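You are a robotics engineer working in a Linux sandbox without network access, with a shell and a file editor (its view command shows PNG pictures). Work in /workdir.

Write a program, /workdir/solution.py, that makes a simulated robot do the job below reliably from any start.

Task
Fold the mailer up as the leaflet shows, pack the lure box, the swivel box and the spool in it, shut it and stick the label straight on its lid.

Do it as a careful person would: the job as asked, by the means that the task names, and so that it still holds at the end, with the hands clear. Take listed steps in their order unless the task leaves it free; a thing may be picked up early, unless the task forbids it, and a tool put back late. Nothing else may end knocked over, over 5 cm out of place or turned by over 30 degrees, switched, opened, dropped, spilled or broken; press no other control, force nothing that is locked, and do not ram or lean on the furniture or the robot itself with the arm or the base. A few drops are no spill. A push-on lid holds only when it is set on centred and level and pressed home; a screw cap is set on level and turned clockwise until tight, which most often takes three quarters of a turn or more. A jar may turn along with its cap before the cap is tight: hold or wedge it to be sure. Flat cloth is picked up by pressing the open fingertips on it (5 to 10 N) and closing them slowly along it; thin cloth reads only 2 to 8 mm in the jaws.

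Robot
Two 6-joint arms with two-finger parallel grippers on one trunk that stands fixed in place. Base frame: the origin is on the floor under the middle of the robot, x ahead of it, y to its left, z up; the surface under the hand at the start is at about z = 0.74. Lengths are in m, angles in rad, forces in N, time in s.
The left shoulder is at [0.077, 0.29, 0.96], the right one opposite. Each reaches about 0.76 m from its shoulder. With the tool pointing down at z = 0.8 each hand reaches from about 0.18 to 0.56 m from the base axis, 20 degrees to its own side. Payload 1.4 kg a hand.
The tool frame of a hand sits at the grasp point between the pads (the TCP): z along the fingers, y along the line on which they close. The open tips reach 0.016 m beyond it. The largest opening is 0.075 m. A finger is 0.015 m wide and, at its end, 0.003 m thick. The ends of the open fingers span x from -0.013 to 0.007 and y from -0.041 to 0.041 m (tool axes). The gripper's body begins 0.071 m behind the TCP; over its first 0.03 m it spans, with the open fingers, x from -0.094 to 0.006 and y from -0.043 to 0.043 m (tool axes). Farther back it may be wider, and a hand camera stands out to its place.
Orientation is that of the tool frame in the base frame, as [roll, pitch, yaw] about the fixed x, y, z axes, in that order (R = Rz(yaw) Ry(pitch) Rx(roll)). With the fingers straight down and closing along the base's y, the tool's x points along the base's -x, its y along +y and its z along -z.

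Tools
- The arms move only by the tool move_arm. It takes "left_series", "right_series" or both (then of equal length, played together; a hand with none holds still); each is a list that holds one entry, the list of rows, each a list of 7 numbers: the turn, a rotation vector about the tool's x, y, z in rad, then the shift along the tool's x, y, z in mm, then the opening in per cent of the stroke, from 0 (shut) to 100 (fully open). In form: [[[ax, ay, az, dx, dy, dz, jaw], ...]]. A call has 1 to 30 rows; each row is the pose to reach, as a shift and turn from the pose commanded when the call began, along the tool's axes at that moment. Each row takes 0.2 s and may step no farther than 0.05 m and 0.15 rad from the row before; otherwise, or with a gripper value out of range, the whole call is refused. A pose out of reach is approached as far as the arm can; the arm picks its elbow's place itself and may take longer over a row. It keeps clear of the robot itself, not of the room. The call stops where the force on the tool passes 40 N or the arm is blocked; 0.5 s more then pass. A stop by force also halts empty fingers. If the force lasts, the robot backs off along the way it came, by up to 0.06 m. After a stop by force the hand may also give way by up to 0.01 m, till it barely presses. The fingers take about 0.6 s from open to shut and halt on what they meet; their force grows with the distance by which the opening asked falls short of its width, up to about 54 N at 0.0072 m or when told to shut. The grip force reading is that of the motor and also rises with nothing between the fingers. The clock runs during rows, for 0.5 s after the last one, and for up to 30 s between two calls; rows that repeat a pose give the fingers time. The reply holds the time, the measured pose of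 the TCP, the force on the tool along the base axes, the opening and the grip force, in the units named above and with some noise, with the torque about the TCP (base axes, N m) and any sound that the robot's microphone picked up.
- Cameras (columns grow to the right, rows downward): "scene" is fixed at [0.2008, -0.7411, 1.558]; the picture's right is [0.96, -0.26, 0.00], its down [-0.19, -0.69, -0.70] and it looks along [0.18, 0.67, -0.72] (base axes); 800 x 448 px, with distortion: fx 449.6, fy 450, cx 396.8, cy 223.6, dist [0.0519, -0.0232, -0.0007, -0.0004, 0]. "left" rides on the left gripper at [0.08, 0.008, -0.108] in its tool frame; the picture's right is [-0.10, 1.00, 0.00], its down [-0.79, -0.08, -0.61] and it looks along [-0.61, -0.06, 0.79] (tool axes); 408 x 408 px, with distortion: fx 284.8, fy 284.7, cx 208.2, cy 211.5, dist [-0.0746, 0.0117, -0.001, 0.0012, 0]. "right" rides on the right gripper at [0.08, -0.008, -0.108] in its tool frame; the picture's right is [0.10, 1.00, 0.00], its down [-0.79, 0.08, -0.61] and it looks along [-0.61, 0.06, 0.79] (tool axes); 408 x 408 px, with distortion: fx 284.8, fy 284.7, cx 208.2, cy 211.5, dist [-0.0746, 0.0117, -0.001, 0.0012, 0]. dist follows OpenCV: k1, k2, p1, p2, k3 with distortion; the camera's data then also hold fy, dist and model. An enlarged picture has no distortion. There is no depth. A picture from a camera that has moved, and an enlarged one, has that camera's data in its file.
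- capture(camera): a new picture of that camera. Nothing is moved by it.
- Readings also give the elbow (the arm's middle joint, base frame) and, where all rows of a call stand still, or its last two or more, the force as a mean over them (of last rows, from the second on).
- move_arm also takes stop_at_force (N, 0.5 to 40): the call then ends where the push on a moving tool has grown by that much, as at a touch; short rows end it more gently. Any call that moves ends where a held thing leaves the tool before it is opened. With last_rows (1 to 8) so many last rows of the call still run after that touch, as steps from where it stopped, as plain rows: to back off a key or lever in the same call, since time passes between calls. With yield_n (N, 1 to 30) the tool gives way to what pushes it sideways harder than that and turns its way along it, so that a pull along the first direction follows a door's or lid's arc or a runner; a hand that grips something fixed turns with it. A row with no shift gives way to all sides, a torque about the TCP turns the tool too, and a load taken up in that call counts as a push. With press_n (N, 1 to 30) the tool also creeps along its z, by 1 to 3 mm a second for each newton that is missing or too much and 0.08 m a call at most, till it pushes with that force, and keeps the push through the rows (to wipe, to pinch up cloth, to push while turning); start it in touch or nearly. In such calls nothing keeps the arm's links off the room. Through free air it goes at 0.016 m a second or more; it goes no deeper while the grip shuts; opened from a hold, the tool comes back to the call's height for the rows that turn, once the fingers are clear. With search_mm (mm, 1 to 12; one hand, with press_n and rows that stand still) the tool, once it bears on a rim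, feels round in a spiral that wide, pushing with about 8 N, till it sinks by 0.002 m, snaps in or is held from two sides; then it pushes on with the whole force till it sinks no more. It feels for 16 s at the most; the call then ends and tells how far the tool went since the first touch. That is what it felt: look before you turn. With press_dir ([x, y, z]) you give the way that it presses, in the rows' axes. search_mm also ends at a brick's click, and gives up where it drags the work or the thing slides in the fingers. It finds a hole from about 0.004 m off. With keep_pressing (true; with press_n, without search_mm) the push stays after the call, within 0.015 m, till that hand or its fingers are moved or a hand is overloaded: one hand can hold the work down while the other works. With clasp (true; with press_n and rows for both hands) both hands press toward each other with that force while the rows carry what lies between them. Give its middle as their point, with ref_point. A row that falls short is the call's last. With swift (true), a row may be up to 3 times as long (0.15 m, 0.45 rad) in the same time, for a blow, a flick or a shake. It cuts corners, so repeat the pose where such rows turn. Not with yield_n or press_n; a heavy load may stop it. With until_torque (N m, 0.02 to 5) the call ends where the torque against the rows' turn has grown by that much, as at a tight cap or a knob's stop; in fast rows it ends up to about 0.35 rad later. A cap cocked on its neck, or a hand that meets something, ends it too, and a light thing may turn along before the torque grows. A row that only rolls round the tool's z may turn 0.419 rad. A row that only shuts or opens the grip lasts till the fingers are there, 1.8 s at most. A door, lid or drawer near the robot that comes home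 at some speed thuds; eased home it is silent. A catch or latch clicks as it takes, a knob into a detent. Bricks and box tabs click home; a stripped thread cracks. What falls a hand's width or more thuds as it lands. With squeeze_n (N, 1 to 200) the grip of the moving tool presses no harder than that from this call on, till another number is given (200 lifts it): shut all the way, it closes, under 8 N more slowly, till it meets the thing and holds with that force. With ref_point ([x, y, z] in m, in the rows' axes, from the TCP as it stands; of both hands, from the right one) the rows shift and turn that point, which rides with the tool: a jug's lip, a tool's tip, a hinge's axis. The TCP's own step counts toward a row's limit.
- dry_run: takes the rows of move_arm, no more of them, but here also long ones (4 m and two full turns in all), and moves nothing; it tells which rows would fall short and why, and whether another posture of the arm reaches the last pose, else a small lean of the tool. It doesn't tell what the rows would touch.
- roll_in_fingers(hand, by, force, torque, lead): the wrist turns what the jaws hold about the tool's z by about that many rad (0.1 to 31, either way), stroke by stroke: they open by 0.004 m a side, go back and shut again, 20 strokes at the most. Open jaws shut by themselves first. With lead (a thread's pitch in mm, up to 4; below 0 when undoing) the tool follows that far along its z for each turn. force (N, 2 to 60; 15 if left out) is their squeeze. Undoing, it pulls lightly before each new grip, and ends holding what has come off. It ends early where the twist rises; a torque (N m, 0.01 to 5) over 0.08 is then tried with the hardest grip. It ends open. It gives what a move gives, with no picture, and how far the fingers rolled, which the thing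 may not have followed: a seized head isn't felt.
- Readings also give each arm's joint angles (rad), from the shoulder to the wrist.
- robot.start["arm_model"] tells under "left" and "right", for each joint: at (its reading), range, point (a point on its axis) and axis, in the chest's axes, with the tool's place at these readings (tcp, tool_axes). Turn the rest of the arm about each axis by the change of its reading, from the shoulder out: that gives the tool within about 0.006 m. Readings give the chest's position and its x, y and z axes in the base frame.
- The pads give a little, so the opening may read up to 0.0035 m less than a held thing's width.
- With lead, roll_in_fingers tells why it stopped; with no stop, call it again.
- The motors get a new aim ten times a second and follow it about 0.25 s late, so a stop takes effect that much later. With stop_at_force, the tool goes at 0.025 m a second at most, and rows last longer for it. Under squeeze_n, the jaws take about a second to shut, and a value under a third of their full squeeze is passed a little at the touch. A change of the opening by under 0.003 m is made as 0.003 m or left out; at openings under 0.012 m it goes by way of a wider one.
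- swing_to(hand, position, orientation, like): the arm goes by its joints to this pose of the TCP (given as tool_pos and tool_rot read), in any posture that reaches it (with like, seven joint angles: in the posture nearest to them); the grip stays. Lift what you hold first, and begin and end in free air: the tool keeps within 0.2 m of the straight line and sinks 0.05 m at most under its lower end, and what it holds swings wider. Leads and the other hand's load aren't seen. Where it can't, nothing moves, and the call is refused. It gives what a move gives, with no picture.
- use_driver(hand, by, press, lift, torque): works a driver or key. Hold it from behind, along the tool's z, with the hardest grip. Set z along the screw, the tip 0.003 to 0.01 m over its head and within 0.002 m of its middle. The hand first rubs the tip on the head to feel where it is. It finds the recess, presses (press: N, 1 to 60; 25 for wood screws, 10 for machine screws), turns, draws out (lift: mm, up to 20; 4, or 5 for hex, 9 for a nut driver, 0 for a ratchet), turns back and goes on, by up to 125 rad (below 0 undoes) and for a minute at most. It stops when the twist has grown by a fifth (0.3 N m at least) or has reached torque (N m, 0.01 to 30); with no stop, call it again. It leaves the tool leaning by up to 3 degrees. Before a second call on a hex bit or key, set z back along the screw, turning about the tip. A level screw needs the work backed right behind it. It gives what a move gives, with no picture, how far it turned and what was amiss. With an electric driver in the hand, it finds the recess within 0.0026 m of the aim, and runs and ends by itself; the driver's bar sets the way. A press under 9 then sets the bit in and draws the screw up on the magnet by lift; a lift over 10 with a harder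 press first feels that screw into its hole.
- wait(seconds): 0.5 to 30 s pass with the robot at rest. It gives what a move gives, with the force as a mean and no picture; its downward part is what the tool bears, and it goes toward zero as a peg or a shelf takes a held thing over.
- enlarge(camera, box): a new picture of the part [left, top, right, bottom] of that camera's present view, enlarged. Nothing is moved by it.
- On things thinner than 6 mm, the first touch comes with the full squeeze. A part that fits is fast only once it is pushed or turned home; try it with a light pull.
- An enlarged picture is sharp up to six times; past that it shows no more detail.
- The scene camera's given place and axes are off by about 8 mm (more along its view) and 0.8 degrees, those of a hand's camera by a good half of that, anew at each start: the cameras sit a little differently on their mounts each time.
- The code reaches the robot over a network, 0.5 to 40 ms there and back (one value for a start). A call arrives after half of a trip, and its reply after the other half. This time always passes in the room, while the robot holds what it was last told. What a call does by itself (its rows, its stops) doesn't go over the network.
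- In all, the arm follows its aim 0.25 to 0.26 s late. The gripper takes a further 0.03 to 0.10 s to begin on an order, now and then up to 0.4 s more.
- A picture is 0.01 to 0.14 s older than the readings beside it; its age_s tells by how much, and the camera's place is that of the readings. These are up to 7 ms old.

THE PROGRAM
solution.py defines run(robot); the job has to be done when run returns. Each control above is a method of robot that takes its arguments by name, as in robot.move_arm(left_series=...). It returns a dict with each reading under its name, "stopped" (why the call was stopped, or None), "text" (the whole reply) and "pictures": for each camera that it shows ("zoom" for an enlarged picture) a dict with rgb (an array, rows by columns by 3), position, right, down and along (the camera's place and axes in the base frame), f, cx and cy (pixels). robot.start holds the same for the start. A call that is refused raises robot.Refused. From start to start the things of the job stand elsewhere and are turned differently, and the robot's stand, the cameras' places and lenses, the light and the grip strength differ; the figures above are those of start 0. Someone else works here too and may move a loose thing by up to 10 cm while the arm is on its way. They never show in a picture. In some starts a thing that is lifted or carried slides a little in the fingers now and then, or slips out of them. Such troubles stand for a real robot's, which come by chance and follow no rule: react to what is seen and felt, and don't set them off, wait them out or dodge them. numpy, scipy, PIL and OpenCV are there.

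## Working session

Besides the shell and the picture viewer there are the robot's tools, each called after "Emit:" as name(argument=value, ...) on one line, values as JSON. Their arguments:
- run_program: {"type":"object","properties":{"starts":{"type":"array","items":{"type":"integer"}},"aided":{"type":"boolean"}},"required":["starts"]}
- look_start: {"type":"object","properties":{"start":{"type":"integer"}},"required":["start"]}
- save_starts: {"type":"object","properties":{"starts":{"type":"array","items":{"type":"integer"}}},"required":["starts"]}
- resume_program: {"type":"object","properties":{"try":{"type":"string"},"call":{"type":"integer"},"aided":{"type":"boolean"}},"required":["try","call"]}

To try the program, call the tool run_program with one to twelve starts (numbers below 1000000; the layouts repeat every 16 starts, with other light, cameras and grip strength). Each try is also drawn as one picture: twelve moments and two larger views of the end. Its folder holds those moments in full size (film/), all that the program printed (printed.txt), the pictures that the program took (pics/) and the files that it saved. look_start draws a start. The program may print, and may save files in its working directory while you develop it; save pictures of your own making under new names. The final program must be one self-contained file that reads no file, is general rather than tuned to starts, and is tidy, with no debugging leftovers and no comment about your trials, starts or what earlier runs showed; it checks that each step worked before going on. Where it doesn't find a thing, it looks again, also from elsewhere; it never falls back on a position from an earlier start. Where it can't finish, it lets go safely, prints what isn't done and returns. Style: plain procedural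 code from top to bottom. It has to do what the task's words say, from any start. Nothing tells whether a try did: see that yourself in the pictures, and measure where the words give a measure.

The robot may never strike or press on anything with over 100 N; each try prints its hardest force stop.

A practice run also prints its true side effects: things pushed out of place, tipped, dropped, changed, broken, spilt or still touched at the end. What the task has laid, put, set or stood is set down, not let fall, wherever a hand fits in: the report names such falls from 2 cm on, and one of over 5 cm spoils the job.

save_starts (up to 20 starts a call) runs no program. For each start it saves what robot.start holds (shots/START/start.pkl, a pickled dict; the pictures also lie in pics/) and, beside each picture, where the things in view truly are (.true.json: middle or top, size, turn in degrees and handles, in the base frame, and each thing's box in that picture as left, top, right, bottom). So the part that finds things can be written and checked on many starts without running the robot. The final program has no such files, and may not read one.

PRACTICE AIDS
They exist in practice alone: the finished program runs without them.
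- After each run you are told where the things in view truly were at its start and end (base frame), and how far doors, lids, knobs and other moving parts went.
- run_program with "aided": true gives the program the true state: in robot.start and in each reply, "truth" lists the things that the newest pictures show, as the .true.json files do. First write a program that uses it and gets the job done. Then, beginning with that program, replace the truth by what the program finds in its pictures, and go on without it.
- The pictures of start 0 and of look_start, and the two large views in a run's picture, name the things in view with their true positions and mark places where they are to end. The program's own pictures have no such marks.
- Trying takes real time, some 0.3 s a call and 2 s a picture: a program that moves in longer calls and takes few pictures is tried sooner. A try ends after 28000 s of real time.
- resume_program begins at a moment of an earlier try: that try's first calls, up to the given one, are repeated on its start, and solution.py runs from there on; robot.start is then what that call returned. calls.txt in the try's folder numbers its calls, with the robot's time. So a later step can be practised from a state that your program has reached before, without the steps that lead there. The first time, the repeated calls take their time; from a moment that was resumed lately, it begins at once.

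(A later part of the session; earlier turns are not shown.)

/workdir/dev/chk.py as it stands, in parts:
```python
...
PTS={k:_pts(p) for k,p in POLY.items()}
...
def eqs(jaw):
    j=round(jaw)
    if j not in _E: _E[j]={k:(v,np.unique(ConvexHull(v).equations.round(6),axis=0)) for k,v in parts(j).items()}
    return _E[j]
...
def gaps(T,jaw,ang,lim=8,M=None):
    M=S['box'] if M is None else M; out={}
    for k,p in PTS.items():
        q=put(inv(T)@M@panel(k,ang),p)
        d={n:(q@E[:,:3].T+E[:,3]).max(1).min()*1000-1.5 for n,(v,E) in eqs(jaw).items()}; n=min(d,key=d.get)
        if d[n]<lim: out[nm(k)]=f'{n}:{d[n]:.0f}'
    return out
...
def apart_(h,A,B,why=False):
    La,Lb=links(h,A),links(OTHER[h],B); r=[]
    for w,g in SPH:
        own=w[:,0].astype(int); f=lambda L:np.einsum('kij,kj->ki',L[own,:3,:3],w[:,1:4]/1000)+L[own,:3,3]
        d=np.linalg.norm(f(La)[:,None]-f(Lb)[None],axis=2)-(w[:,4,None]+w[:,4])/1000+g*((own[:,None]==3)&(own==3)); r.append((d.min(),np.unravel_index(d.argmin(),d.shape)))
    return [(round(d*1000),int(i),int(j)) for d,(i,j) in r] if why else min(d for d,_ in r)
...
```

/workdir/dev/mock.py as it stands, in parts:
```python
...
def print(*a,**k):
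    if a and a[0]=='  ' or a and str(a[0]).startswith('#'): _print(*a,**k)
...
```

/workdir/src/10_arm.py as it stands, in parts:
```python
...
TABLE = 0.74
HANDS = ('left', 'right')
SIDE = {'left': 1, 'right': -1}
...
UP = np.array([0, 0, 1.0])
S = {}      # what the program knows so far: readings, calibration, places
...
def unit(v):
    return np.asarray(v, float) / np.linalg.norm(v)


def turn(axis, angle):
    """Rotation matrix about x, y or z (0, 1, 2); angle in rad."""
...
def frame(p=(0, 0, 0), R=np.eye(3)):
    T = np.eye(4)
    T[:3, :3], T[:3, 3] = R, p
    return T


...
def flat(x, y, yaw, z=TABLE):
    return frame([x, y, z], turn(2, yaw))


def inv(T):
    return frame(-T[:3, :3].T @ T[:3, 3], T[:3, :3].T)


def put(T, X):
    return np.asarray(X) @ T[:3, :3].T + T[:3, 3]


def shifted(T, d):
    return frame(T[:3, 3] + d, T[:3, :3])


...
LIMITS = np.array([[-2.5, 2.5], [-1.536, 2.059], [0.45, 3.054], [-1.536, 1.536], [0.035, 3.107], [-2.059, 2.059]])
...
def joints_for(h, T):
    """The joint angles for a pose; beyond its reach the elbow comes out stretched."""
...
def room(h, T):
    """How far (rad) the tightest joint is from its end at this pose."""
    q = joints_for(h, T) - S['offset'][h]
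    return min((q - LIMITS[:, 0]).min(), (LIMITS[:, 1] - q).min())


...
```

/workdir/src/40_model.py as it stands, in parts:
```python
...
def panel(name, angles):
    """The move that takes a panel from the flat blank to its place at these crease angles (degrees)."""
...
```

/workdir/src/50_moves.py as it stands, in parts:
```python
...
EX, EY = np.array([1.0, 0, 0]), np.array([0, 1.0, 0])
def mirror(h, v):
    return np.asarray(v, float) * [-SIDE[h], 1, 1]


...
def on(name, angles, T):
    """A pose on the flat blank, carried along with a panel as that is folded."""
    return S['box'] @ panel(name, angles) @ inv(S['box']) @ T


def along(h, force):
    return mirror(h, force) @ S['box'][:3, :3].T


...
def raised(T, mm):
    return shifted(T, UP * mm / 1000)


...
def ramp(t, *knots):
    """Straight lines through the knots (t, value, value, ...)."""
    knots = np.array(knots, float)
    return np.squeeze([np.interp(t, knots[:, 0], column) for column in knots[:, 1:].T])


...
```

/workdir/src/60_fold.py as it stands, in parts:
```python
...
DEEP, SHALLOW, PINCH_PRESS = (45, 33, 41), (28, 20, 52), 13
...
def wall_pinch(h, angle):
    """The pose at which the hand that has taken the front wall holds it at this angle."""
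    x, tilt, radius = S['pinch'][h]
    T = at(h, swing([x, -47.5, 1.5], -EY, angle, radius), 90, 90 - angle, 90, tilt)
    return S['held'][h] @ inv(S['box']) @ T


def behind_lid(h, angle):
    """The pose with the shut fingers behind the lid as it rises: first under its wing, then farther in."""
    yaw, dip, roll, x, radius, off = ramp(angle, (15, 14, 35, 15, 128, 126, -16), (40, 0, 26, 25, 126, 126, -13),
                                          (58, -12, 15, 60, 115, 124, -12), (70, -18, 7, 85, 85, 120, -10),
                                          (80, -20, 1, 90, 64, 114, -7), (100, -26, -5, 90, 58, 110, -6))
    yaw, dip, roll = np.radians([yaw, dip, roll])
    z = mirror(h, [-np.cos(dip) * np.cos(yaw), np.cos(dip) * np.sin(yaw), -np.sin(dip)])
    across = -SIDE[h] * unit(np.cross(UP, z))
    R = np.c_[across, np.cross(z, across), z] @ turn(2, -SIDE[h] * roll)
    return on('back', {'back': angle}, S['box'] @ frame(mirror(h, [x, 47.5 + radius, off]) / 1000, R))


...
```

```bash
cd /workdir && cat dev/dbg.py dev/e40.py dev/mk.sh dev/chk.py dev/lg.py dev/off.py; nproc; free -g
```

```text
# ======================= development only
import signal, pickle, time, os, sys, json, traceback
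np.set_printoptions(precision=1, suppress=True, linewidth=170)
LOG=[]
class Spy:
    def __init__(s, robot, n=0): s.r=robot; s.start=robot.start; s.Refused=robot.Refused; s.n=n; s.truth={}; s.eat(robot.start)
    def eat(s,r):
        s.fresh=set()
        for t in r.get('truth',[]): s.truth[t['name']]=t; s.fresh.add(t['name'])
    def __getattr__(s,name):
        def f(**k):
            r=getattr(s.r,name)(**k); s.n+=1; s.eat(r)
            LOG.append(dict(n=s.n,name=name,args={a:b for a,b in k.items() if 'series' not in a},r={a:b for a,b in r.items() if a!='pictures'},order={h:S['order'][h].copy() for h in HANDS},aim={h:S['aim'][h].copy() for h in HANDS},pics=r.get('pictures')))
            odd=[x for x in r['text'].split('\n') if 'reach' in x or 'sound' in x or 'heard' in x]
            if r.get('stopped') or odd: print('  !',s.n,r.get('stopped'),odd)
            return r
        return f
SHORT={'front wall':'F','back wall':'B','lid':'Lid','tuck flap':'Tuck'}
for a,b in (('left','l'),('right','r')):
    SHORT.update({a+' front ear':b+'fe',a+' back ear':b+'be',a+' outer wall':b+'O',a+' wall top':b+'T',a+' inner wall':b+'I',a+' lid wing':b+'W'})
def true_box():
    m=S['robot'].truth['mailer']; return flat(*m['centre'][:2],np.radians(m['yaw']))
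def say(tag):
    R=S['robot']; m=R.truth.get('mailer')
    s=' '.join(f"{v}{'' if 'mailer '+k in R.fresh else '~'}={R.truth['mailer '+k]['now']:.0f}" for k,v in SHORT.items() if 'mailer '+k in R.truth and abs(R.truth['mailer '+k]['now'])>0.7 and v not in S.get('mute',()))
    print(f"[{R.n}] {tag}:",(f"M({m['centre'][0]*1000:.0f},{m['centre'][1]*1000:.0f},{m['centre'][2]*1000:.0f},y{m['yaw']:.0f},t{m['tilt']})" if m else ''),s)
def lag(h): 
    M=S.get('box',np.eye(4)); return (M[:3,:3].T@(hand(h)[:3,3]-S['aim'][h][:3,3])*1000).round(1)
def peek(cam='scene'): return S['robot'].capture(camera=cam)['pictures'][cam]
def snap(name,r=0.17,c=None):
    if 'sc2' not in S: p=peek(); S['sc2']=dict(p,T=frame(p['position'],np.c_[p['right'],p['down'],p['along']]))
    p=S['sc2']; c=S['box'][:3,3]+[0,0,0.04] if c is None else c; u=project(p,c); w=r*p['f']/np.linalg.norm(c-p['T'][:3,3])
    z=S['robot'].enlarge(camera='scene',box=[int(b) for b in [max(0,u[0]-w*1.5),max(0,u[1]-w*.85),min(799,u[0]+w*1.5),min(447,u[1]+w*.85)]])['pictures']['zoom']
    cv2.imwrite(f"s{S['robot'].n:03d}_{name}.png",z['rgb'][...,::-1]); return z
def mark(name):
    pickle.dump(dict(n=S['robot'].n,truth=S['robot'].truth,S={k:v for k,v in S.items() if k!='robot'}),open(f'state_{name}.pkl','wb')); print('==',name,S['robot'].n,round(S['reply']['time']))
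def resume(robot,path):
    d=pickle.load(open(path,'rb')); S.update(d['S']); S['robot']=Spy(robot,d['n']); S['robot'].truth={**d['truth'],**S['robot'].truth}
def guarded(body,seconds):
    def ring(*a): raise TimeoutError('watchdog')
    signal.signal(signal.SIGALRM,ring); signal.alarm(seconds)
    try: body()
    except Exception: traceback.print_exc(file=sys.stdout)
    finally:
        signal.alarm(0); pickle.dump(LOG,open('log.pkl','wb'))
def force(h): return (S['box'][:3,:3].T@S['reply'][h+'_contact_force']).round(1)
KEYS={'front':'front wall','back':'back wall','lid':'lid','tuck':'tuck flap'}
for s_,n_ in ((-1,'left'),(1,'right')):
    KEYS.update({('front ear',s_):n_+' front ear',('back ear',s_):n_+' back ear',('outer',s_):n_+' outer wall',('top',s_):n_+' wall top',('inner',s_):n_+' inner wall',('wing',s_):n_+' lid wing'})
def true_angles():
    t=S['robot'].truth; return {k:t['mailer '+v]['now'] for k,v in KEYS.items() if 'mailer '+v in t}
def pt(name,p,a): return put(panel(name,a),np.array(p)/1000)*1000
def dry(paths):
    ser={}
    for h,p in paths.items():
        st=TO_TIP@inv(forward(h,S['order'][h])); 
        ser[h+'_series']=[[[*map(float,rotvec(D)),*map(float,1000*D[:3,3]),float(S['jaw'][h])] for D in [st@T@inv(TO_TIP) for T in p]]]
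    return S['robot'].r.dry_run(**ser)['text']
def two(p,heading,lean,side,roll,off=(0,0,0)):
    """lean toward heading, then lean by side (deg) toward heading+90"""
    R=turn(2,np.radians(heading))@turn(1,-np.radians(lean))@turn(0,np.radians(side))@turn(2,np.radians(roll))@np.diag([-1.0,1,-1])
    return S['box']@frame(np.array(p)/1000,R)@frame(-np.array(off)/1000)
def both(stops,step=0.02,rest=1,**k):
    paths={h:[] for h in stops}; cur={h:S['aim'][h] for h in stops}
    for i in range(len(next(iter(stops.values())))):
        n=max(len(line(cur[h],stops[h][i],step)) for h in stops)
        for h in stops:
            A,B=cur[h],stops[h][i]; v,d=rotvec(inv(A)@B),B[:3,3]-A[:3,3]
            paths[h]+=[frame(A[:3,3]+d*j/n,A[:3,:3]@cv2.Rodrigues(v*j/n)[0]) for j in range(1,n+1)]; cur[h]=B
    return play({h:p+p[-1:]*rest for h,p in paths.items()},**k)
def tbox():
    m=S['robot'].truth['mailer']; return shifted(true_box()@frame([0,0.0475*(np.cos(np.radians(m['tilt']))-1),0]),[-0.0015,-0.0035,0])
def rebox(): peek(); S['box']=tbox()
def see(tag,cam='scene',box=False):
    peek(cam); say(tag); a=true_angles()
    if box: S['box']=tbox()
    return a
def rel(h,name):
    T=inv(tbox()@panel(name,true_angles()))@hand(h); print('   tip',h[0],'on',name,T[:3,3]*1000,'z',T[:3,2].round(2)*100,'w',S['reply'][h+'_grip_width'])
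def report_fit(pic,free,state,share):
    R=S['robot']
    if not hasattr(R,'n'): return
    M,ang=state; t=true_angles(); out=''
    if 'mailer' in R.truth and 'C' in S:
        d=inv(M)@S['C']@true_flat(); out=f"err({d[0,3]*1000:.0f},{d[1,3]*1000:.0f},{np.degrees(yaw_of(d)):.1f})"
    print(f"  [{R.n}] look {pic['camera'][0]} {share:.2f} M({M[0,3]*1000:.0f},{M[1,3]*1000:.0f},{np.degrees(yaw_of(M)):.0f})",out,' '.join(f"{SHORT[KEYS[k]]}={ang[k]:.0f}/{t.get(k,-99):.0f}" for k in free))
    im=cv2.resize(pic['rgb'],None,fx=1.5,fy=1.5)[...,::-1].copy()
    for X in mailer_solids(M,ang): cv2.polylines(im,[cv2.convexHull(np.int32(8*(1.5*project(pic,X)+.25)))],True,(255,0,0),1,cv2.LINE_AA,3)
    cv2.imwrite(f'look{R.n:03d}.jpg',im)
    pickle.dump((dict(pic),free,{k:S[k] for k in ('box','angles','tipped')},t),open(f'look{R.n:03d}.pkl','wb'))
def true_flat():
    m=S['robot'].truth['mailer']; return true_box()@frame([0,0.0475*(np.cos(np.radians(m['tilt']))-1)*bool(S.get('tipped')),0])
def snap2(name,h):
    p=picture(h); cv2.imwrite(f"s{S['robot'].n:03d}_{name}.jpg",p['rgb'][...,::-1])
def stages(robot,first=None,last=None,path=None):
    def cal():
        S['overview']=calibrate()
        if 'mailer' in S['robot'].truth: S['C']=S['box']@inv(true_box())
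    def ready(): make_ready(S.pop('overview'))
    def packing():
        for n in ITEMS: pack(n)
    def end():
        for h in HANDS: travel(h,parked(h))
    steps=[('cal',cal),('ready',ready),('fold',fold_up),('pack',packing),('wings',fold_wings),('shut',shut_lid),('label',stick_label),('end',end)]
    names=[n for n,_ in steps]
    def body():
        resume(robot,path) if path else begin(Spy(robot))
        for n,f in steps[names.index(first or 'cal'):names.index(last or 'end')+1]:
            try: f()
            except Failed as e:
                print('FAILED',n,e,[f'{x.name}:{x.lineno}' for x in traceback.extract_tb(e.__traceback__)[1:]]); snap2('fail','left'); snap2('fail','right'); say('fail'); return
            mark(n)
    guarded(body,2400)
def run(robot): stages(robot)
#!/bin/bash
cd /workdir; cat src/[1-8]*.py dev/dbg.py "$@" > solution.py; python3 -m pyflakes solution.py 2>/dev/null | grep -v "imported but\|redefinition" ; python3 -c "import ast;ast.parse(open('solution.py').read())"; date
# offline clearance tool: exec after src files
import glob
for f_ in sorted(glob.glob('/workdir/src/[1-8]*.py')): exec(open(f_).read())
exec(open('/workdir/dev/dbg.py').read())
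from scipy.spatial import ConvexHull
S['offset']={h:np.zeros(6) for h in HANDS}
S['box']=flat(0.42,0.02,-np.pi/2)
def rect(x0,x1,y0,y1): return [(x0,y0),(x1,y0),(x1,y1),(x0,y1)]
POLY={'floor':rect(-93.2,93.2,-47.5,47.5),'front':rect(-89.8,89.8,-120.5,-47.5),'back':rect(-89.8,89.8,47.5,120.5),'lid':rect(-82,82,120.5,212.4),
 'tuck':[(-77.4,212.4),(77.4,212.4),(77.4,262),(60,280),(-60,280),(-77.4,262)]}
ear=[(89.8,51),(133.2,53),(133.2,102.5),(108.6,117.3),(89.8,118.7)]
for s in (-1,1):
    for n,p in (('back ear',ear),('front ear',[(x,-y) for x,y in ear]),('outer',rect(93.2,166.4,-49,49)),('top',rect(166.4,173.1,-44.7,44.7)),('inner',[(173.1,-44.7),(244.2,-41.7),(244.2,41.7),(173.1,44.7)]),
      ('wing',[(82,122),(92.1,124.6),(113.9,133.3),(138.2,153.7),(146,163),(146,183.5),(82,206.3)])): POLY[(n,s)]=[(s*x,y) for x,y in p]
def _pts(p):
    p=np.array(p,float); e=[a+(b-a)*t for a,b in zip(p,np.roll(p,-1,0)) for t in np.arange(0,1,2/np.linalg.norm(b-a))]
    g=np.mgrid[p[:,0].min():p[:,0].max():4,p[:,1].min():p[:,1].max():4].reshape(2,-1).T; E=ConvexHull(p).equations
    return np.c_[(q:=np.vstack([e,g[(g@E[:,:2].T+E[:,2]).max(1)<0]])),np.full(len(q),1.5)]/1000
PTS={k:_pts(p) for k,p in POLY.items()}
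def box_(x0,x1,y0,y1,z0,z1): return [(x,y,z) for x in(x0,x1) for y in(y0,y1) for z in(z0,z1)]
def parts(jaw):
    w=jaw*.375; P={}
    for s in(-1,1):
        P['f%+d'%s]=[(x,s*(w+t),z) for z,x0,th in((0,-6,2.5),(-29,-39,6.5)) for x in(x0,6) for t in(0,th)]
        P['F%+d'%s]=[(x,s*(w+t),z) for z,x0,th in((-29,-39,6.5),(-76,-94,22),(-87,-94,22)) for x in(x0,6) for t in(0,th)]
    P['body']=box_(-96,7,-44,44,-126,-87); P['motor']=box_(-80,-8,-36,36,-215,-126); P['cam']=box_(58,103,-25,25,-150,-112); P['brk']=box_(0,70,-18,18,-145,-122)
    return {k:np.array(v)/1000 for k,v in P.items()}
_E={}
def eqs(jaw):
    j=round(jaw)
    if j not in _E: _E[j]={k:(v,np.unique(ConvexHull(v).equations.round(6),axis=0)) for k,v in parts(j).items()}
    return _E[j]
def nm(k): return k if isinstance(k,str) else k[0].replace(' ','_')+'%+d'%k[1]
def gaps(T,jaw,ang,lim=8,M=None):
    M=S['box'] if M is None else M; out={}
    for k,p in PTS.items():
        q=put(inv(T)@M@panel(k,ang),p)
        d={n:(q@E[:,:3].T+E[:,3]).max(1).min()*1000-1.5 for n,(v,E) in eqs(jaw).items()}; n=min(d,key=d.get)
        if d[n]<lim: out[nm(k)]=f'{n}:{d[n]:.0f}'
    return out
def check(h,T,jaw,ang,tag='',lim=8,other=None,M=None):
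    q=joints_for(h,T); m=np.minimum(q-LIMITS[:,0],LIMITS[:,1]-q); V={k:put(T,v[0]) for k,v in eqs(jaw).items()}
    hi=np.vstack([v for k,v in V.items() if k[0]!='f']); al=np.vstack(list(V.values())); mid=al[np.abs(al[:,1])<0.42]
    s=f'{tag} {h[0]} room {np.degrees(m.min()):.0f}(j{m.argmin()+1}) z{(hi[:,2].min()-TABLE)*1000:.0f} x{mid[:,0].min()*1000 if len(mid) else 999:.0f}'
    if other is not None: s+=' apart %.0f'%(apart_(h,T,other)*1000)
    print(s,' '.join(f'{k}={v}' for k,v in gaps(T,jaw,ang,lim,M).items()))
SPH=[(np.array(w),g) for w,g in [([[0.0, -50.1, 16.1, 22.0, 170.0], [0.0, 133.2, -31.2, 81.8, 50.0], [0.0, 190.4, 41.4, 82.9, 15.9], [0.0, 258.8, 2.4, 58.9, 42.9], [1.0, -4.2, -8.6, -6.3, 42.4], [1.0, 40.1, 1.8, 14.1, 40.9], [1.0, 78.9, -1.2, 81.2, 27.9], [2.0, -8.4, -21.7, 47.3, 12.9], [2.0, 31.7, 73.7, 2.8, 0.4], [3.0, -41.0, 55.4, -95.4, 10.8], [3.0, -72.7, -19.3, -87.5, 31.6], [3.0, 81.8, 24.9, -141.5, 26.2], [3.0, -82.6, 35.4, -107.2, 17.3], [3.0, -19.2, 3.3, -75.7, 31.9], [3.0, -13.0, -25.6, -14.3, 30.2]], 0.04454690396200822), ([[0.0, -38.1, 11.2, 23.7, 163.2], [0.0, 145.5, -34.3, 82.8, 44.5], [0.0, 186.5, 29.8, 85.6, 21.7], [0.0, 246.1, -18.2, 54.4, 35.5], [1.0, 36.1, 14.9, 2.6, 29.0], [1.0, 109.6, -17.3, -6.0, 13.2], [1.0, 36.4, -5.3, 37.4, 35.3], [2.0, 3.9, -1.9, 78.2, 29.3], [2.0, 38.6, 64.6, 15.5, -4.7], [3.0, -83.3, 35.0, -106.8, 17.4], [3.0, -80.5, -17.5, -93.3, 23.5], [3.0, 94.3, 20.0, -143.2, 20.7], [3.0, -47.2, -14.7, -64.4, 33.9], [3.0, -23.2, 14.2, -87.7, 29.8], [3.0, 11.8, -27.2, -1.9, 23.6]], 0.04193580981540673)]]
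def links(h,T):
    q=joints_for(h,T); s=SIDE[h]; R=turn(2,-s*q[0]); p=np.array([0.06,0.3*s,0.96])+R@[0.02,0,0]; out=[]
    for a,l in ((q[1],[0,0,0.264]),(q[2]-np.pi/2,[0.245,0,0.06]),(q[3],[0.074,0,0])):
        R=R@turn(1,a); out.append(frame(p,R)); p=p+R@l
    return np.array(out[1:]+[frame(p,R@turn(2,s*(q[4]-np.pi/2))),T])
def apart_(h,A,B,why=False):
    La,Lb=links(h,A),links(OTHER[h],B); r=[]
    for w,g in SPH:
        own=w[:,0].astype(int); f=lambda L:np.einsum('kij,kj->ki',L[own,:3,:3],w[:,1:4]/1000)+L[own,:3,3]
        d=np.linalg.norm(f(La)[:,None]-f(Lb)[None],axis=2)-(w[:,4,None]+w[:,4])/1000+g*((own[:,None]==3)&(own==3)); r.append((d.min(),np.unravel_index(d.argmin(),d.shape)))
    return [(round(d*1000),int(i),int(j)) for d,(i,j) in r] if why else min(d for d,_ in r)
def ordered(h,T,F):
    q=joints_for(h,T); return forward(h,q+sag(h,q,np.array(F,float)))
PLACES=((0.41,0.05),(0.46,-0.03),(0.46,0.06))
def search(h,tips,states,others=(),jaw=0,ignore=(),heads=range(0,360,15),leans=(0,10,20,30,40,50,58),rolls=range(-180,180,30),top=6,push=18):
    """states: list of (angles, move of the blank); others: poses of other hand in mailer frame"""
    out=[]; B=S['box']; S['box']=np.eye(4); Ms=[flat(x,y,-np.pi/2) for x,y in PLACES]
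    V0=np.vstack([v[0] for k,v in eqs(jaw).items() if k[0]!='f'])
    for p in tips:
      for hd in heads:
        for lean in leans:
          for roll in rolls:
            T=at(h,p,hd,lean,roll); V=put(T,V0)
            if V[:,2].min()<0.012 or put(Ms[0],V)[:,0].min()<0.19: continue
            r=np.degrees(min(room(h,M@T) for M in Ms))
            if r<8: continue
            a=min([apart_(h,ordered(h,M@T,[0,0,-push]),M@O)*1000 for O in others for M in Ms]+[99])
            if a<-5: continue
            g=min([float(v.split(':')[1]) for ang,M in states for k,v in gaps(T,jaw,ang,20,M).items() if k not in ignore]+[20])
            out.append((min(g,r*0.8,a),g,round(r),round(a),tuple(p),hd,lean,roll))
    S['box']=B
    for o in sorted(out,reverse=True)[:top]: print('  score %.0f gap %.0f room %d apart %d'%o[:4],*o[4:])
def trace(h,steps,other=None,ignore=(),lim=8,places=None):
    """steps() -> list of (tag,T,jaw,angles); other() -> pose"""
    rows={}
    for i,(x,y) in enumerate(places or PLACES):
        S['box']=flat(x,y,-np.pi/2)
        for tag,T,jaw,ang in steps():
            q=joints_for(h,T); m=np.degrees(np.minimum(q-LIMITS[:,0],LIMITS[:,1]-q)); r=rows.setdefault(tag,dict(room=(99,0),apart=99,x=999))
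            r['room']=min(r['room'],(round(m.min()),int(m.argmin())+1)); V={k:put(T,v[0]) for k,v in eqs(jaw).items()}; r['x']=min(r['x'],round(np.vstack(list(V.values()))[:,0].min()*1000))
            if other: r['apart']=min(r['apart'],round(1000*apart_(h,T,other())))
            if i==0:
                r['z']=round((np.vstack([v for k,v in V.items() if k[0]!='f'])[:,2].min()-TABLE)*1000); r['g']=' '.join(f'{k}={v}' for k,v in gaps(T,jaw,ang,lim).items() if not k.startswith(tuple(ignore) or '#')); r['q']=np.degrees(q).round().astype(int)
                if other:
                    O=other(); P=np.vstack([a+(b-a)*t for v,_ in eqs(0).values() for a in v for b in v for t in (0,.25,.5)]); P=put(inv(T)@O,P)
                    d=min((P@E[:,:3].T+E[:,3]).max(1).min() for _,E in eqs(jaw).values())*1000
                    if d<25: r['g']+=' HAND:%.0f'%d
    for tag,r in rows.items(): print(f"{tag} room{r['room']} ap{r['apart']} x{r['x']} z{r['z']} q{r['q'][3:]} {r['g']}")
PLACES=((0.40,0.04),(0.45,0.04),(0.43,0.0))
import pickle,sys
exec(open('/workdir/dev/chk.py').read())
def load(run,state):
    global L
    L={e['n']:e for e in pickle.load(open(f'/workdir/runs/{run}/log.pkl','rb'))}
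    d=pickle.load(open(f'/workdir/runs/{state}','rb')); S.update(d['S'])
def show(h,ns):
    for n in ns:
        e=L[n]; M=S['box']
        if h+'_tool_pos' in e['r']:
            S['reply']=e['r']; print(n,e['name'],'at',(inv(M)@hand(h))[:3,3]*1000,'aim',(inv(M)@e['aim'][h])[:3,3]*1000,'w',e['r'][h+'_grip_width'],'F',M[:3,:3].T@e['r'][h+'_contact_force'],end=' ')
        else: print(n,e['name'],end=' ')
        T={t['name']:t for t in e['r'].get('truth',[])}
        print((put(inv(M),T['mailer']['centre'])*1000,T['mailer']['yaw']) if 'mailer' in T else '',' '.join(f"{v}={T['mailer '+k]['now']:.0f}" for k,v in SHORT.items() if 'mailer '+k in T and abs(T['mailer '+k]['now'])>1.5))
import pickle,sys,os,warnings
warnings.simplefilter('ignore')
exec(open('/workdir/dev/chk.py').read())
RUNS={k:f'066_start{k}' for k in (1,2,3,5,7,8,11,12)}; RUNS.update({k:f'067_start{k}' for k in (4,6,9,10,13,14,15)})
class Tr: pass
def use(k):
    d=pickle.load(open(f'/workdir/runs/{RUNS[k]}/state_cal.pkl','rb')); S.clear(); S.update(d['S']); S['robot']=Tr(); S['robot'].truth=d['truth']
    C=S['box']@inv(true_box())
    return {n:C@flat(*t['centre'][:2],np.radians(t.get('yaw',0))) for n,t in d['truth'].items() if n in ('lure box','swivel box','spool','label','label feeder')}
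2
               total        used        free      shared  buff/cache   available
Mem:               3           0           3           0           0           3
Swap:              0           0           0
```

```bash
cd /workdir; ls runs | tail -12; cat runs/068_start10/printed.txt | head -70
```

```text
066_start7
066_start8
067_start10
067_start13
067_start14
067_start15
067_start4
067_start6
067_start9
068_start0
068_start10
068_start7
cal [1.3 0.9 0.3 0.4 0.9 0.4 0.8 0.5 1.  1.2 0.4 0.5 0.4 0.5 0.6 0.5 0.5 0.3 0.5] [ 446.8 -116.3  -89.3]
== cal 47 76
goal [457. -45.] -94.0 0.2658172757948714 0.4840000000000011
  pick lure box (22, 0, 0) felt -2.854233155935577 width 0.0
  pick swivel box (34, 10, 0) felt 3.4098985947537166 width 0.043
  [75] look r 0.98 M(447,-114,-89) err(3,-0,-0.1) 
== cleared 75 131
  touch [0.4 2.3] [array([0.4, 0.2, 5.4]), array([-0.7,  0.5,  7.3])]
  [84] look r 0.98 M(453,-94,-92) err(2,2,-0.1) 
  touch [0.3 2.3] [array([-1.6, -0.9,  5.3]), array([-0.9,  0.7,  7.3])]
  [93] look r 0.98 M(456,-81,-95) err(2,-0,0.3) 
  touch [0.3 2.2] [array([-0.5, -1. ,  5.3]), array([-0.3, -0.5,  7.2])]
  [102] look r 0.98 M(458,-81,-95) err(1,-1,-0.1) 
  touch [0.4 2.2] [array([-0.9, -0.4,  5.4]), array([-0.1,  0. ,  7.2])]
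  [111] look r 0.98 M(458,-80,-95) err(2,1,0.1) 
  touch [0.3 2.4] [array([-0.4,  0.3,  5.3]), array([-0.3,  0.3,  7.4])]
  [120] look r 0.98 M(459,-76,-96) err(1,1,0.5) 
  touch [0.1 2.4] [array([-0.8, -0.1,  5.1]), array([-1. , -0.1,  7.4])]
  [129] look r 0.98 M(460,-78,-96) err(2,1,-0.0) 
  touch [0.2 2.3] [array([ 0.4, -0.3,  5.2]), array([-0.3,  0.1,  7.3])]
  [138] look r 0.98 M(461,-75,-97) err(1,0,-0.4) 
FAILED ready the blank did not slide into place ['ready:1847', 'make_ready:1200', 'slide_to:1158', 'need:856']
[140] fail: M(466,-88,741,y-99,t0) 
```

```bash
cd /workdir && python3 - <<'EOF'
import re
p='src/60_fold.py'; s=open(p).read()
old=s[s.index('def behind_lid(h, angle):'):s.index('    yaw, dip, roll = np.radians([yaw, dip, roll])')]
new='''def behind_lid(h, angle):
    """The pose with the shut fingers behind the lid as it rises: first under its tuck flap, then farther down."""
    yaw, dip, roll, x, radius, off = ramp(angle, (22, 28, 38, 30, 58, 180, -14), (40, 8, 22, 30, 58, 177, -13),
                                          (54, -6, 13, 50, 58, 166, -12), (64, -15, 9, 75, 60, 142, -10),
                                          (72, -19, 5, 88, 62, 122, -9), (80, -20, 1, 90, 62, 114, -7),
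                                          (100, -26, -5, 90, 58, 110, -6))
'''
s=s.replace(old,new)
open(p,'w').write(s)
EOF
cat > /tmp/t1.py <<'EOF'
exec(open('/workdir/dev/chk.py').read())
base={('outer',s):90 for s in(-1,1)}; base.update({('top',s):83 for s in(-1,1)}); base.update({('inner',s):97 for s in(-1,1)}); base['front']=90
base.update({('front ear',s):90 for s in(-1,1)}); base.update({('back ear',s):90 for s in(-1,1)})
ST=[(431,35,-98),(426,-80,-98),(451,95,-90),(414,44,-100),(463,52,-90),(451,-64,-96),(414,-20,-99),(470,57,-90),(439,76,-94)]
for a in (17,22,30,40,47,54,59,64,68,72,80,90,98):
    rs=[];ap=[]
    for x,y,w in ST:
        S['box']=flat(x/1000,y/1000,np.radians(w)); S['held']={h:S['box'] for h in HANDS}; S['pinch']={h:DEEP for h in HANDS}
        T=behind_lid('right',a); q=joints_for('right',T); m=np.degrees(np.minimum(q-LIMITS[:,0],LIMITS[:,1]-q)); rs.append(f'{m.min():.0f}j{m.argmin()+1}')
        ap.append(apart_('right',T,wall_pinch('left',90))*1000)
    V=np.vstack([put(T,v[0]) for k,v in eqs(0).items() if k[0]!='f'])
    print(a,' '.join(rs),'ap',round(min(ap)),'z',round((V[:,2].min()-TABLE)*1000),gaps(T,0,{**base,'back':min(a,90)}))
for a in (17,26,40,60,72):
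  T=behind_lid('right',a-5)
  for d,u in ((0,0),(15,0),(35,0),(35,30),(35,70)):
    P=raised(shifted(T,along('right',d/1000*EX)),u); print(a,d,u,round(np.degrees(room('right',P))),gaps(P,0,{**base,'back':a}))
EOF
python3 /tmp/t1.py
```

```text
17 32j6 42j6 17j3 31j6 16j3 41j6 36j6 8j3 32j6 ap 134 z 25 {'lid': 'F-1:-3', 'tuck': 'f+1:-4', 'wing+1': 'body:-2'}
22 34j6 42j6 27j3 32j6 27j3 42j6 37j6 21j3 33j6 ap 134 z 40 {'lid': 'F-1:-3', 'tuck': 'f+1:-4', 'wing+1': 'body:-2'}
30 42j6 38j5 27j3 41j6 26j3 38j5 45j5 20j3 42j6 ap 141 z 62 {'lid': 'F-1:-4', 'tuck': 'f+1:-4', 'wing+1': 'body:-6'}
40 36j5 24j5 20j3 39j5 18j3 25j5 31j5 10j3 37j5 ap 146 z 78 {'lid': 'f-1:2', 'tuck': 'f+1:-3', 'wing+1': 'body:5'}
47 29j5 18j5 17j3 32j5 14j3 18j5 25j5 5j3 30j5 ap 147 z 90 {'lid': 'f-1:1', 'tuck': 'f+1:-2', 'wing+1': 'f-1:6'}
54 24j5 14j5 12j3 27j5 5j3 15j5 20j5 -12j3 25j5 ap 146 z 103 {'lid': 'f-1:1', 'tuck': 'f+1:-1', 'wing+1': 'f-1:5'}
59 23j5 14j5 15j3 26j5 6j3 15j5 19j5 -12j3 24j5 ap 145 z 103 {'lid': 'f+1:-2', 'tuck': 'f+1:3', 'wing+1': 'f+1:-1'}
64 23j5 16j5 17j3 26j5 7j3 16j5 20j5 -12j3 24j5 ap 145 z 93 {'lid': 'f+1:-1', 'wing+1': 'F+1:-3'}
68 23j5 17j5 21j3 25j5 12j3 17j5 20j5 3j3 24j5 ap 144 z 87 {'lid': 'f+1:-0', 'wing+1': 'F-1:-4'}
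72 23j5 18j5 23j5 26j5 16j3 18j5 20j5 8j3 24j5 ap 144 z 80 {'lid': 'f+1:1', 'wing+1': 'F-1:-4'}
80 23j5 18j5 23j5 25j5 20j5 18j5 20j5 19j3 24j5 ap 143 z 85 {'lid': 'f+1:1', 'wing+1': 'body:-1'}
90 27j5 21j5 26j5 29j5 24j5 21j5 24j5 24j5 27j5 ap 143 z 106 {'lid': 'f-1:0', 'wing+1': 'f-1:1'}
98 31j5 24j5 30j5 33j5 27j5 24j5 27j5 27j5 31j5 ap 135 z 110 {'lid': 'f-1:-4', 'wing+1': 'F-1:-12'}
17 0 0 31 {'lid': 'F+1:-2', 'tuck': 'F+1:-1', 'wing+1': 'body:-10'}
17 15 0 32 {'lid': 'f-1:8', 'tuck': 'f+1:7', 'wing+1': 'F-1:-4'}
17 35 0 33 {'wing+1': 'F-1:0'}
17 35 30 33 {'tuck': 'f-1:7'}
17 35 70 33 {}
26 0 0 33 {'lid': 'F+1:-2', 'tuck': 'F+1:-1', 'wing+1': 'body:-10'}
26 15 0 34 {'lid': 'f-1:8', 'tuck': 'f+1:7', 'wing+1': 'F-1:-4'}
26 35 0 35 {'wing+1': 'F-1:0'}
26 35 30 35 {'tuck': 'f-1:6'}
26 35 70 35 {}
40 0 0 44 {'lid': 'F+1:6', 'tuck': 'F+1:4', 'wing+1': 'body:-0'}
40 15 0 42 {'wing+1': 'body:6'}
40 35 0 40 {}
40 35 30 40 {'tuck': 'f-1:8'}
40 35 70 40 {}
60 0 0 25 {}
60 15 0 23 {}
60 35 0 22 {}
60 35 30 22 {}
60 35 70 22 {}
72 0 0 24 {'wing+1': 'body:7'}
72 15 0 23 {}
72 35 0 21 {}
72 35 30 21 {'wing+1': 'f-1:7'}
72 35 70 21 {}
```

```bash
cd /workdir && cat > /tmp/t2.py <<'EOF'
exec(open('/workdir/dev/chk.py').read())
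base={('outer',s):90 for s in(-1,1)}; base.update({('top',s):83 for s in(-1,1)}); base.update({('inner',s):97 for s in(-1,1)}); base['front']=90
base.update({('front ear',s):90 for s in(-1,1)}); base.update({('back ear',s):90 for s in(-1,1)})
ST=[(426,-80,-98),(463,52,-90),(451,-64,-96),(470,57,-90)]
Ms=[flat(x/1000,y/1000,np.radians(w)) for x,y,w in ST]
S['box']=np.eye(4); h='right'
for k in list(PTS):
    if k not in ('lid','tuck',('wing',1),('outer',1),'back'): del PTS[k]
def pose(angle,yaw,dip,roll,x,radius,off):
    yaw, dip, roll = np.radians([yaw, dip, roll])
    z = mirror(h, [-np.cos(dip) * np.cos(yaw), np.cos(dip) * np.sin(yaw), -np.sin(dip)])
    across = -SIDE[h] * unit(np.cross(UP, z))
    R = np.c_[across, np.cross(z, across), z] @ turn(2, -SIDE[h] * roll)
    return on('back', {'back': angle}, frame(mirror(h, [x, 47.5 + radius, off]) / 1000, R))
V0=np.vstack([v[0] for k,v in eqs(0).items() if k[0]!='f'])
for a,rs,offs in ((20,(180,),(-26,)),(24,(180,),(-17,)),(34,(175,),(-14,)),(44,(172,150,130),(-12,)),(54,(150,130),(-10,)),(64,(130,),(-9,))):
  for r in rs:
   for off in offs:
    out=[]
    for yaw in range(-30,41,10):
      for dip in range(0,56,6):
        for roll in (-30,0,30,60,90):
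            T=pose(a,yaw,dip,roll,58,r,off); z=put(T,V0)[:,2].min()*1000
            if z<15: continue
            rm=min(np.degrees(room(h,M@T)) for M in Ms)
            if rm<6: continue
            g={k:float(v.split(':')[1]) for k,v in gaps(T,0,{**base,'back':a},20).items()}
            if min(g.get('lid',20),g.get('tuck',20))<(-3 if off>-20 else 2): continue
            w=min(g.get('wing+1',20),g.get('outer+1',20))
            out.append((min(rm,2*w+16),round(rm),w,round(z),yaw,dip,roll))
    print(a,r,off,[tuple(round(c) for c in o[1:]) for o in sorted(out,reverse=True)[:6]])
EOF
time python3 /tmp/t2.py
```

```text
20 180 -26 []
24 180 -17 [(26, -13, 27, 30, 30, 30)]
34 175 -14 [(29, -2, 30, 20, 24, 0), (23, -2, 20, 20, 18, 0), (7, 4, 38, 10, 24, 0), (25, -10, 57, 20, 24, 30), (16, -10, 49, 20, 18, 30), (10, -13, 18, 20, 24, 60)]
44 172 -12 [(43, 7, 78, 10, 54, -30), (25, 6, 73, 0, 36, 0), (19, 12, 105, -10, 54, -30), (22, 1, 35, 10, 18, 0), (21, 1, 75, 10, 18, 30), (17, 1, 26, 10, 12, 0)]
44 150 -12 [(19, -5, 32, 0, 18, 0), (11, -7, 24, 0, 12, 0), (16, -8, 52, 10, 12, 30), (21, -9, 59, 0, 24, 60), (15, -9, 29, 10, 12, 60), (22, -11, 60, 10, 18, 30)]
44 130 -12 [(47, 4, 65, 0, 54, 0), (28, 2, 90, -20, 54, -30), (50, -1, 53, 0, 48, -30), (40, -3, 43, 0, 36, 0), (33, -5, 35, 0, 30, 0), (26, -7, 27, 0, 24, 0)]
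54 150 -10 [(57, 5, 77, 0, 54, 0), (38, 4, 51, 20, 54, -30), (49, 3, 65, 10, 54, -30), (54, 2, 91, -10, 54, -30), (44, 1, 103, -20, 48, -30), (45, 0, 57, 10, 48, -30)]
54 130 -10 [(54, 5, 61, 0, 54, 0), (33, 4, 35, 20, 54, -30), (55, 3, 56, 0, 48, 0), (44, 3, 49, 10, 54, -30), (56, 2, 74, -10, 54, -30), (50, 1, 87, -20, 48, -30)]
64 130 -9 [(40, 6, 54, 0, 54, 0), (53, 3, 107, -30, 54, -30), (39, 3, 50, 0, 48, 0), (26, 3, 42, 10, 54, -30), (56, 2, 106, -30, 48, -30), (44, 2, 70, -10, 54, -30)]
real	0m4.167s
user	0m4.198s
sys	0m0.075s
```

```bash
cd /workdir && cat > /tmp/t2.py <<'EOF'
exec(open('/workdir/dev/chk.py').read())
base={('outer',s):90 for s in(-1,1)}; base.update({('top',s):83 for s in(-1,1)}); base.update({('inner',s):97 for s in(-1,1)}); base['front']=90
base.update({('front ear',s):90 for s in(-1,1)}); base.update({('back ear',s):80 for s in(-1,1)})
ST=[(426,-80,-98),(463,52,-90),(451,-64,-96),(470,57,-90),(414,44,-100)]
Ms=[flat(x/1000,y/1000,np.radians(w)) for x,y,w in ST]
S['box']=np.eye(4); h='right'
for k in list(PTS):
    if k not in (('outer',1),('back ear',1),'back'): del PTS[k]
def pose(angle,yaw,dip,roll,x,radius,off):
    yaw, dip, roll = np.radians([yaw, dip, roll])
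    z = mirror(h, [-np.cos(dip) * np.cos(yaw), np.cos(dip) * np.sin(yaw), -np.sin(dip)])
    across = -SIDE[h] * unit(np.cross(UP, z))
    R = np.c_[across, np.cross(z, across), z] @ turn(2, -SIDE[h] * roll)
    return on('back', {'back': angle}, frame(mirror(h, [x, 47.5 + radius, off]) / 1000, R))
V0=np.vstack([v[0] for k,v in eqs(0).items() if k[0]!='f'])
VA=np.vstack([v[0] for k,v in eqs(0).items()])
WP=np.array([[x,y,0] for x,y in ((146,163),(146,183.5),(123,140),(103,128),(114,195),(114,160),(100,170))])/1000
def wing_angle(T,a):
    for w in range(0,91,3):
        q=put(inv(T)@panel(('wing',1),{'back':a,('wing',1):w}),WP)
        # wing is pushed inward until clear
        if w>0 or True:
            d=min((q@E[:,:3].T+E[:,3]).max(1).min() for _,E in eqs(0).values())
            if d<0.001: last=w
    return locals().get('last',-3)+3
for a in (20,30,40,50,60,70):
  for r in (135,):
    out=[]
    for yaw in range(-30,31,10):
      for dip in range(0,46,5):
        for roll in (-30,-15,0,15,30,45,60,75,90):
            off=-5-16*np.tan(np.radians(dip))
            T=pose(a,yaw,dip,roll,66,r,off); z=put(T,V0)[:,2].min()*1000
            if z<14: continue
            rm=min(np.degrees(room(h,M@T)) for M in Ms)
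            if rm<10: continue
            g=min([float(v.split(':')[1]) for k,v in gaps(T,0,{**base,'back':a},20).items()]+[20])
            if g<4: continue
            out.append((wing_angle(T,a),round(rm),g,round(z),yaw,dip,roll))
    print(a,r,[tuple(round(c) for c in o) for o in sorted(out)[:7]])
EOF
time python3 /tmp/t2.py
```

```text
20 135 [(54, 28, 12, 17, 20, 25, 15), (60, 30, 4, 17, 20, 35, 30), (60, 30, 10, 19, 20, 30, 0), (63, 29, 8, 24, 20, 30, 15), (66, 26, 20, 15, 20, 45, 45), (69, 29, 6, 27, 20, 35, 0), (72, 29, 5, 30, 20, 35, 15)]
30 135 [(30, 13, 20, 28, 10, 15, 30), (30, 16, 20, 25, 10, 15, 15), (33, 20, 20, 34, 10, 20, 30), (36, 21, 20, 32, 10, 20, 15), (39, 14, 20, 19, 20, 15, 15), (39, 24, 20, 40, 10, 25, 30), (39, 25, 20, 19, 10, 25, 45)]
40 135 [(24, 14, 20, 19, 10, 10, 15), (24, 14, 20, 30, 10, 10, 45), (24, 14, 20, 39, 10, 10, 30), (27, 15, 20, 32, 0, 20, 60), (30, 14, 20, 54, 0, 20, 45), (30, 15, 20, 59, 0, 20, 30), (30, 18, 20, 25, 10, 15, 15)]
50 135 [(21, 15, 20, 55, 0, 15, 60), (21, 15, 20, 69, 0, 15, 45), (24, 10, 20, 18, 10, 10, 15), (24, 14, 20, 34, 0, 15, 75), (27, 10, 20, 17, 0, 10, 0), (27, 10, 20, 32, 0, 10, 15), (27, 13, 20, 40, 10, 15, 60)]
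60 135 [(0, 11, 20, 111, -30, 30, 30), (0, 16, 20, 102, -30, 30, 15), (0, 22, 20, 98, -30, 30, 0), (0, 26, 20, 102, -30, 35, 15), (0, 33, 20, 102, -30, 40, 15), (15, 13, 20, 52, -10, 10, 90), (15, 23, 20, 110, -30, 35, 30)]
70 135 [(0, 11, 20, 109, -30, 15, 30), (0, 18, 20, 95, -30, 10, -15), (0, 18, 20, 100, -30, 15, 15), (0, 25, 20, 96, -30, 15, 0), (0, 26, 20, 109, -30, 20, 30), (0, 27, 20, 93, -30, 10, -30), (0, 30, 20, 101, -30, 20, 15)]
real	0m7.587s
user	0m7.594s
sys	0m0.076s
```

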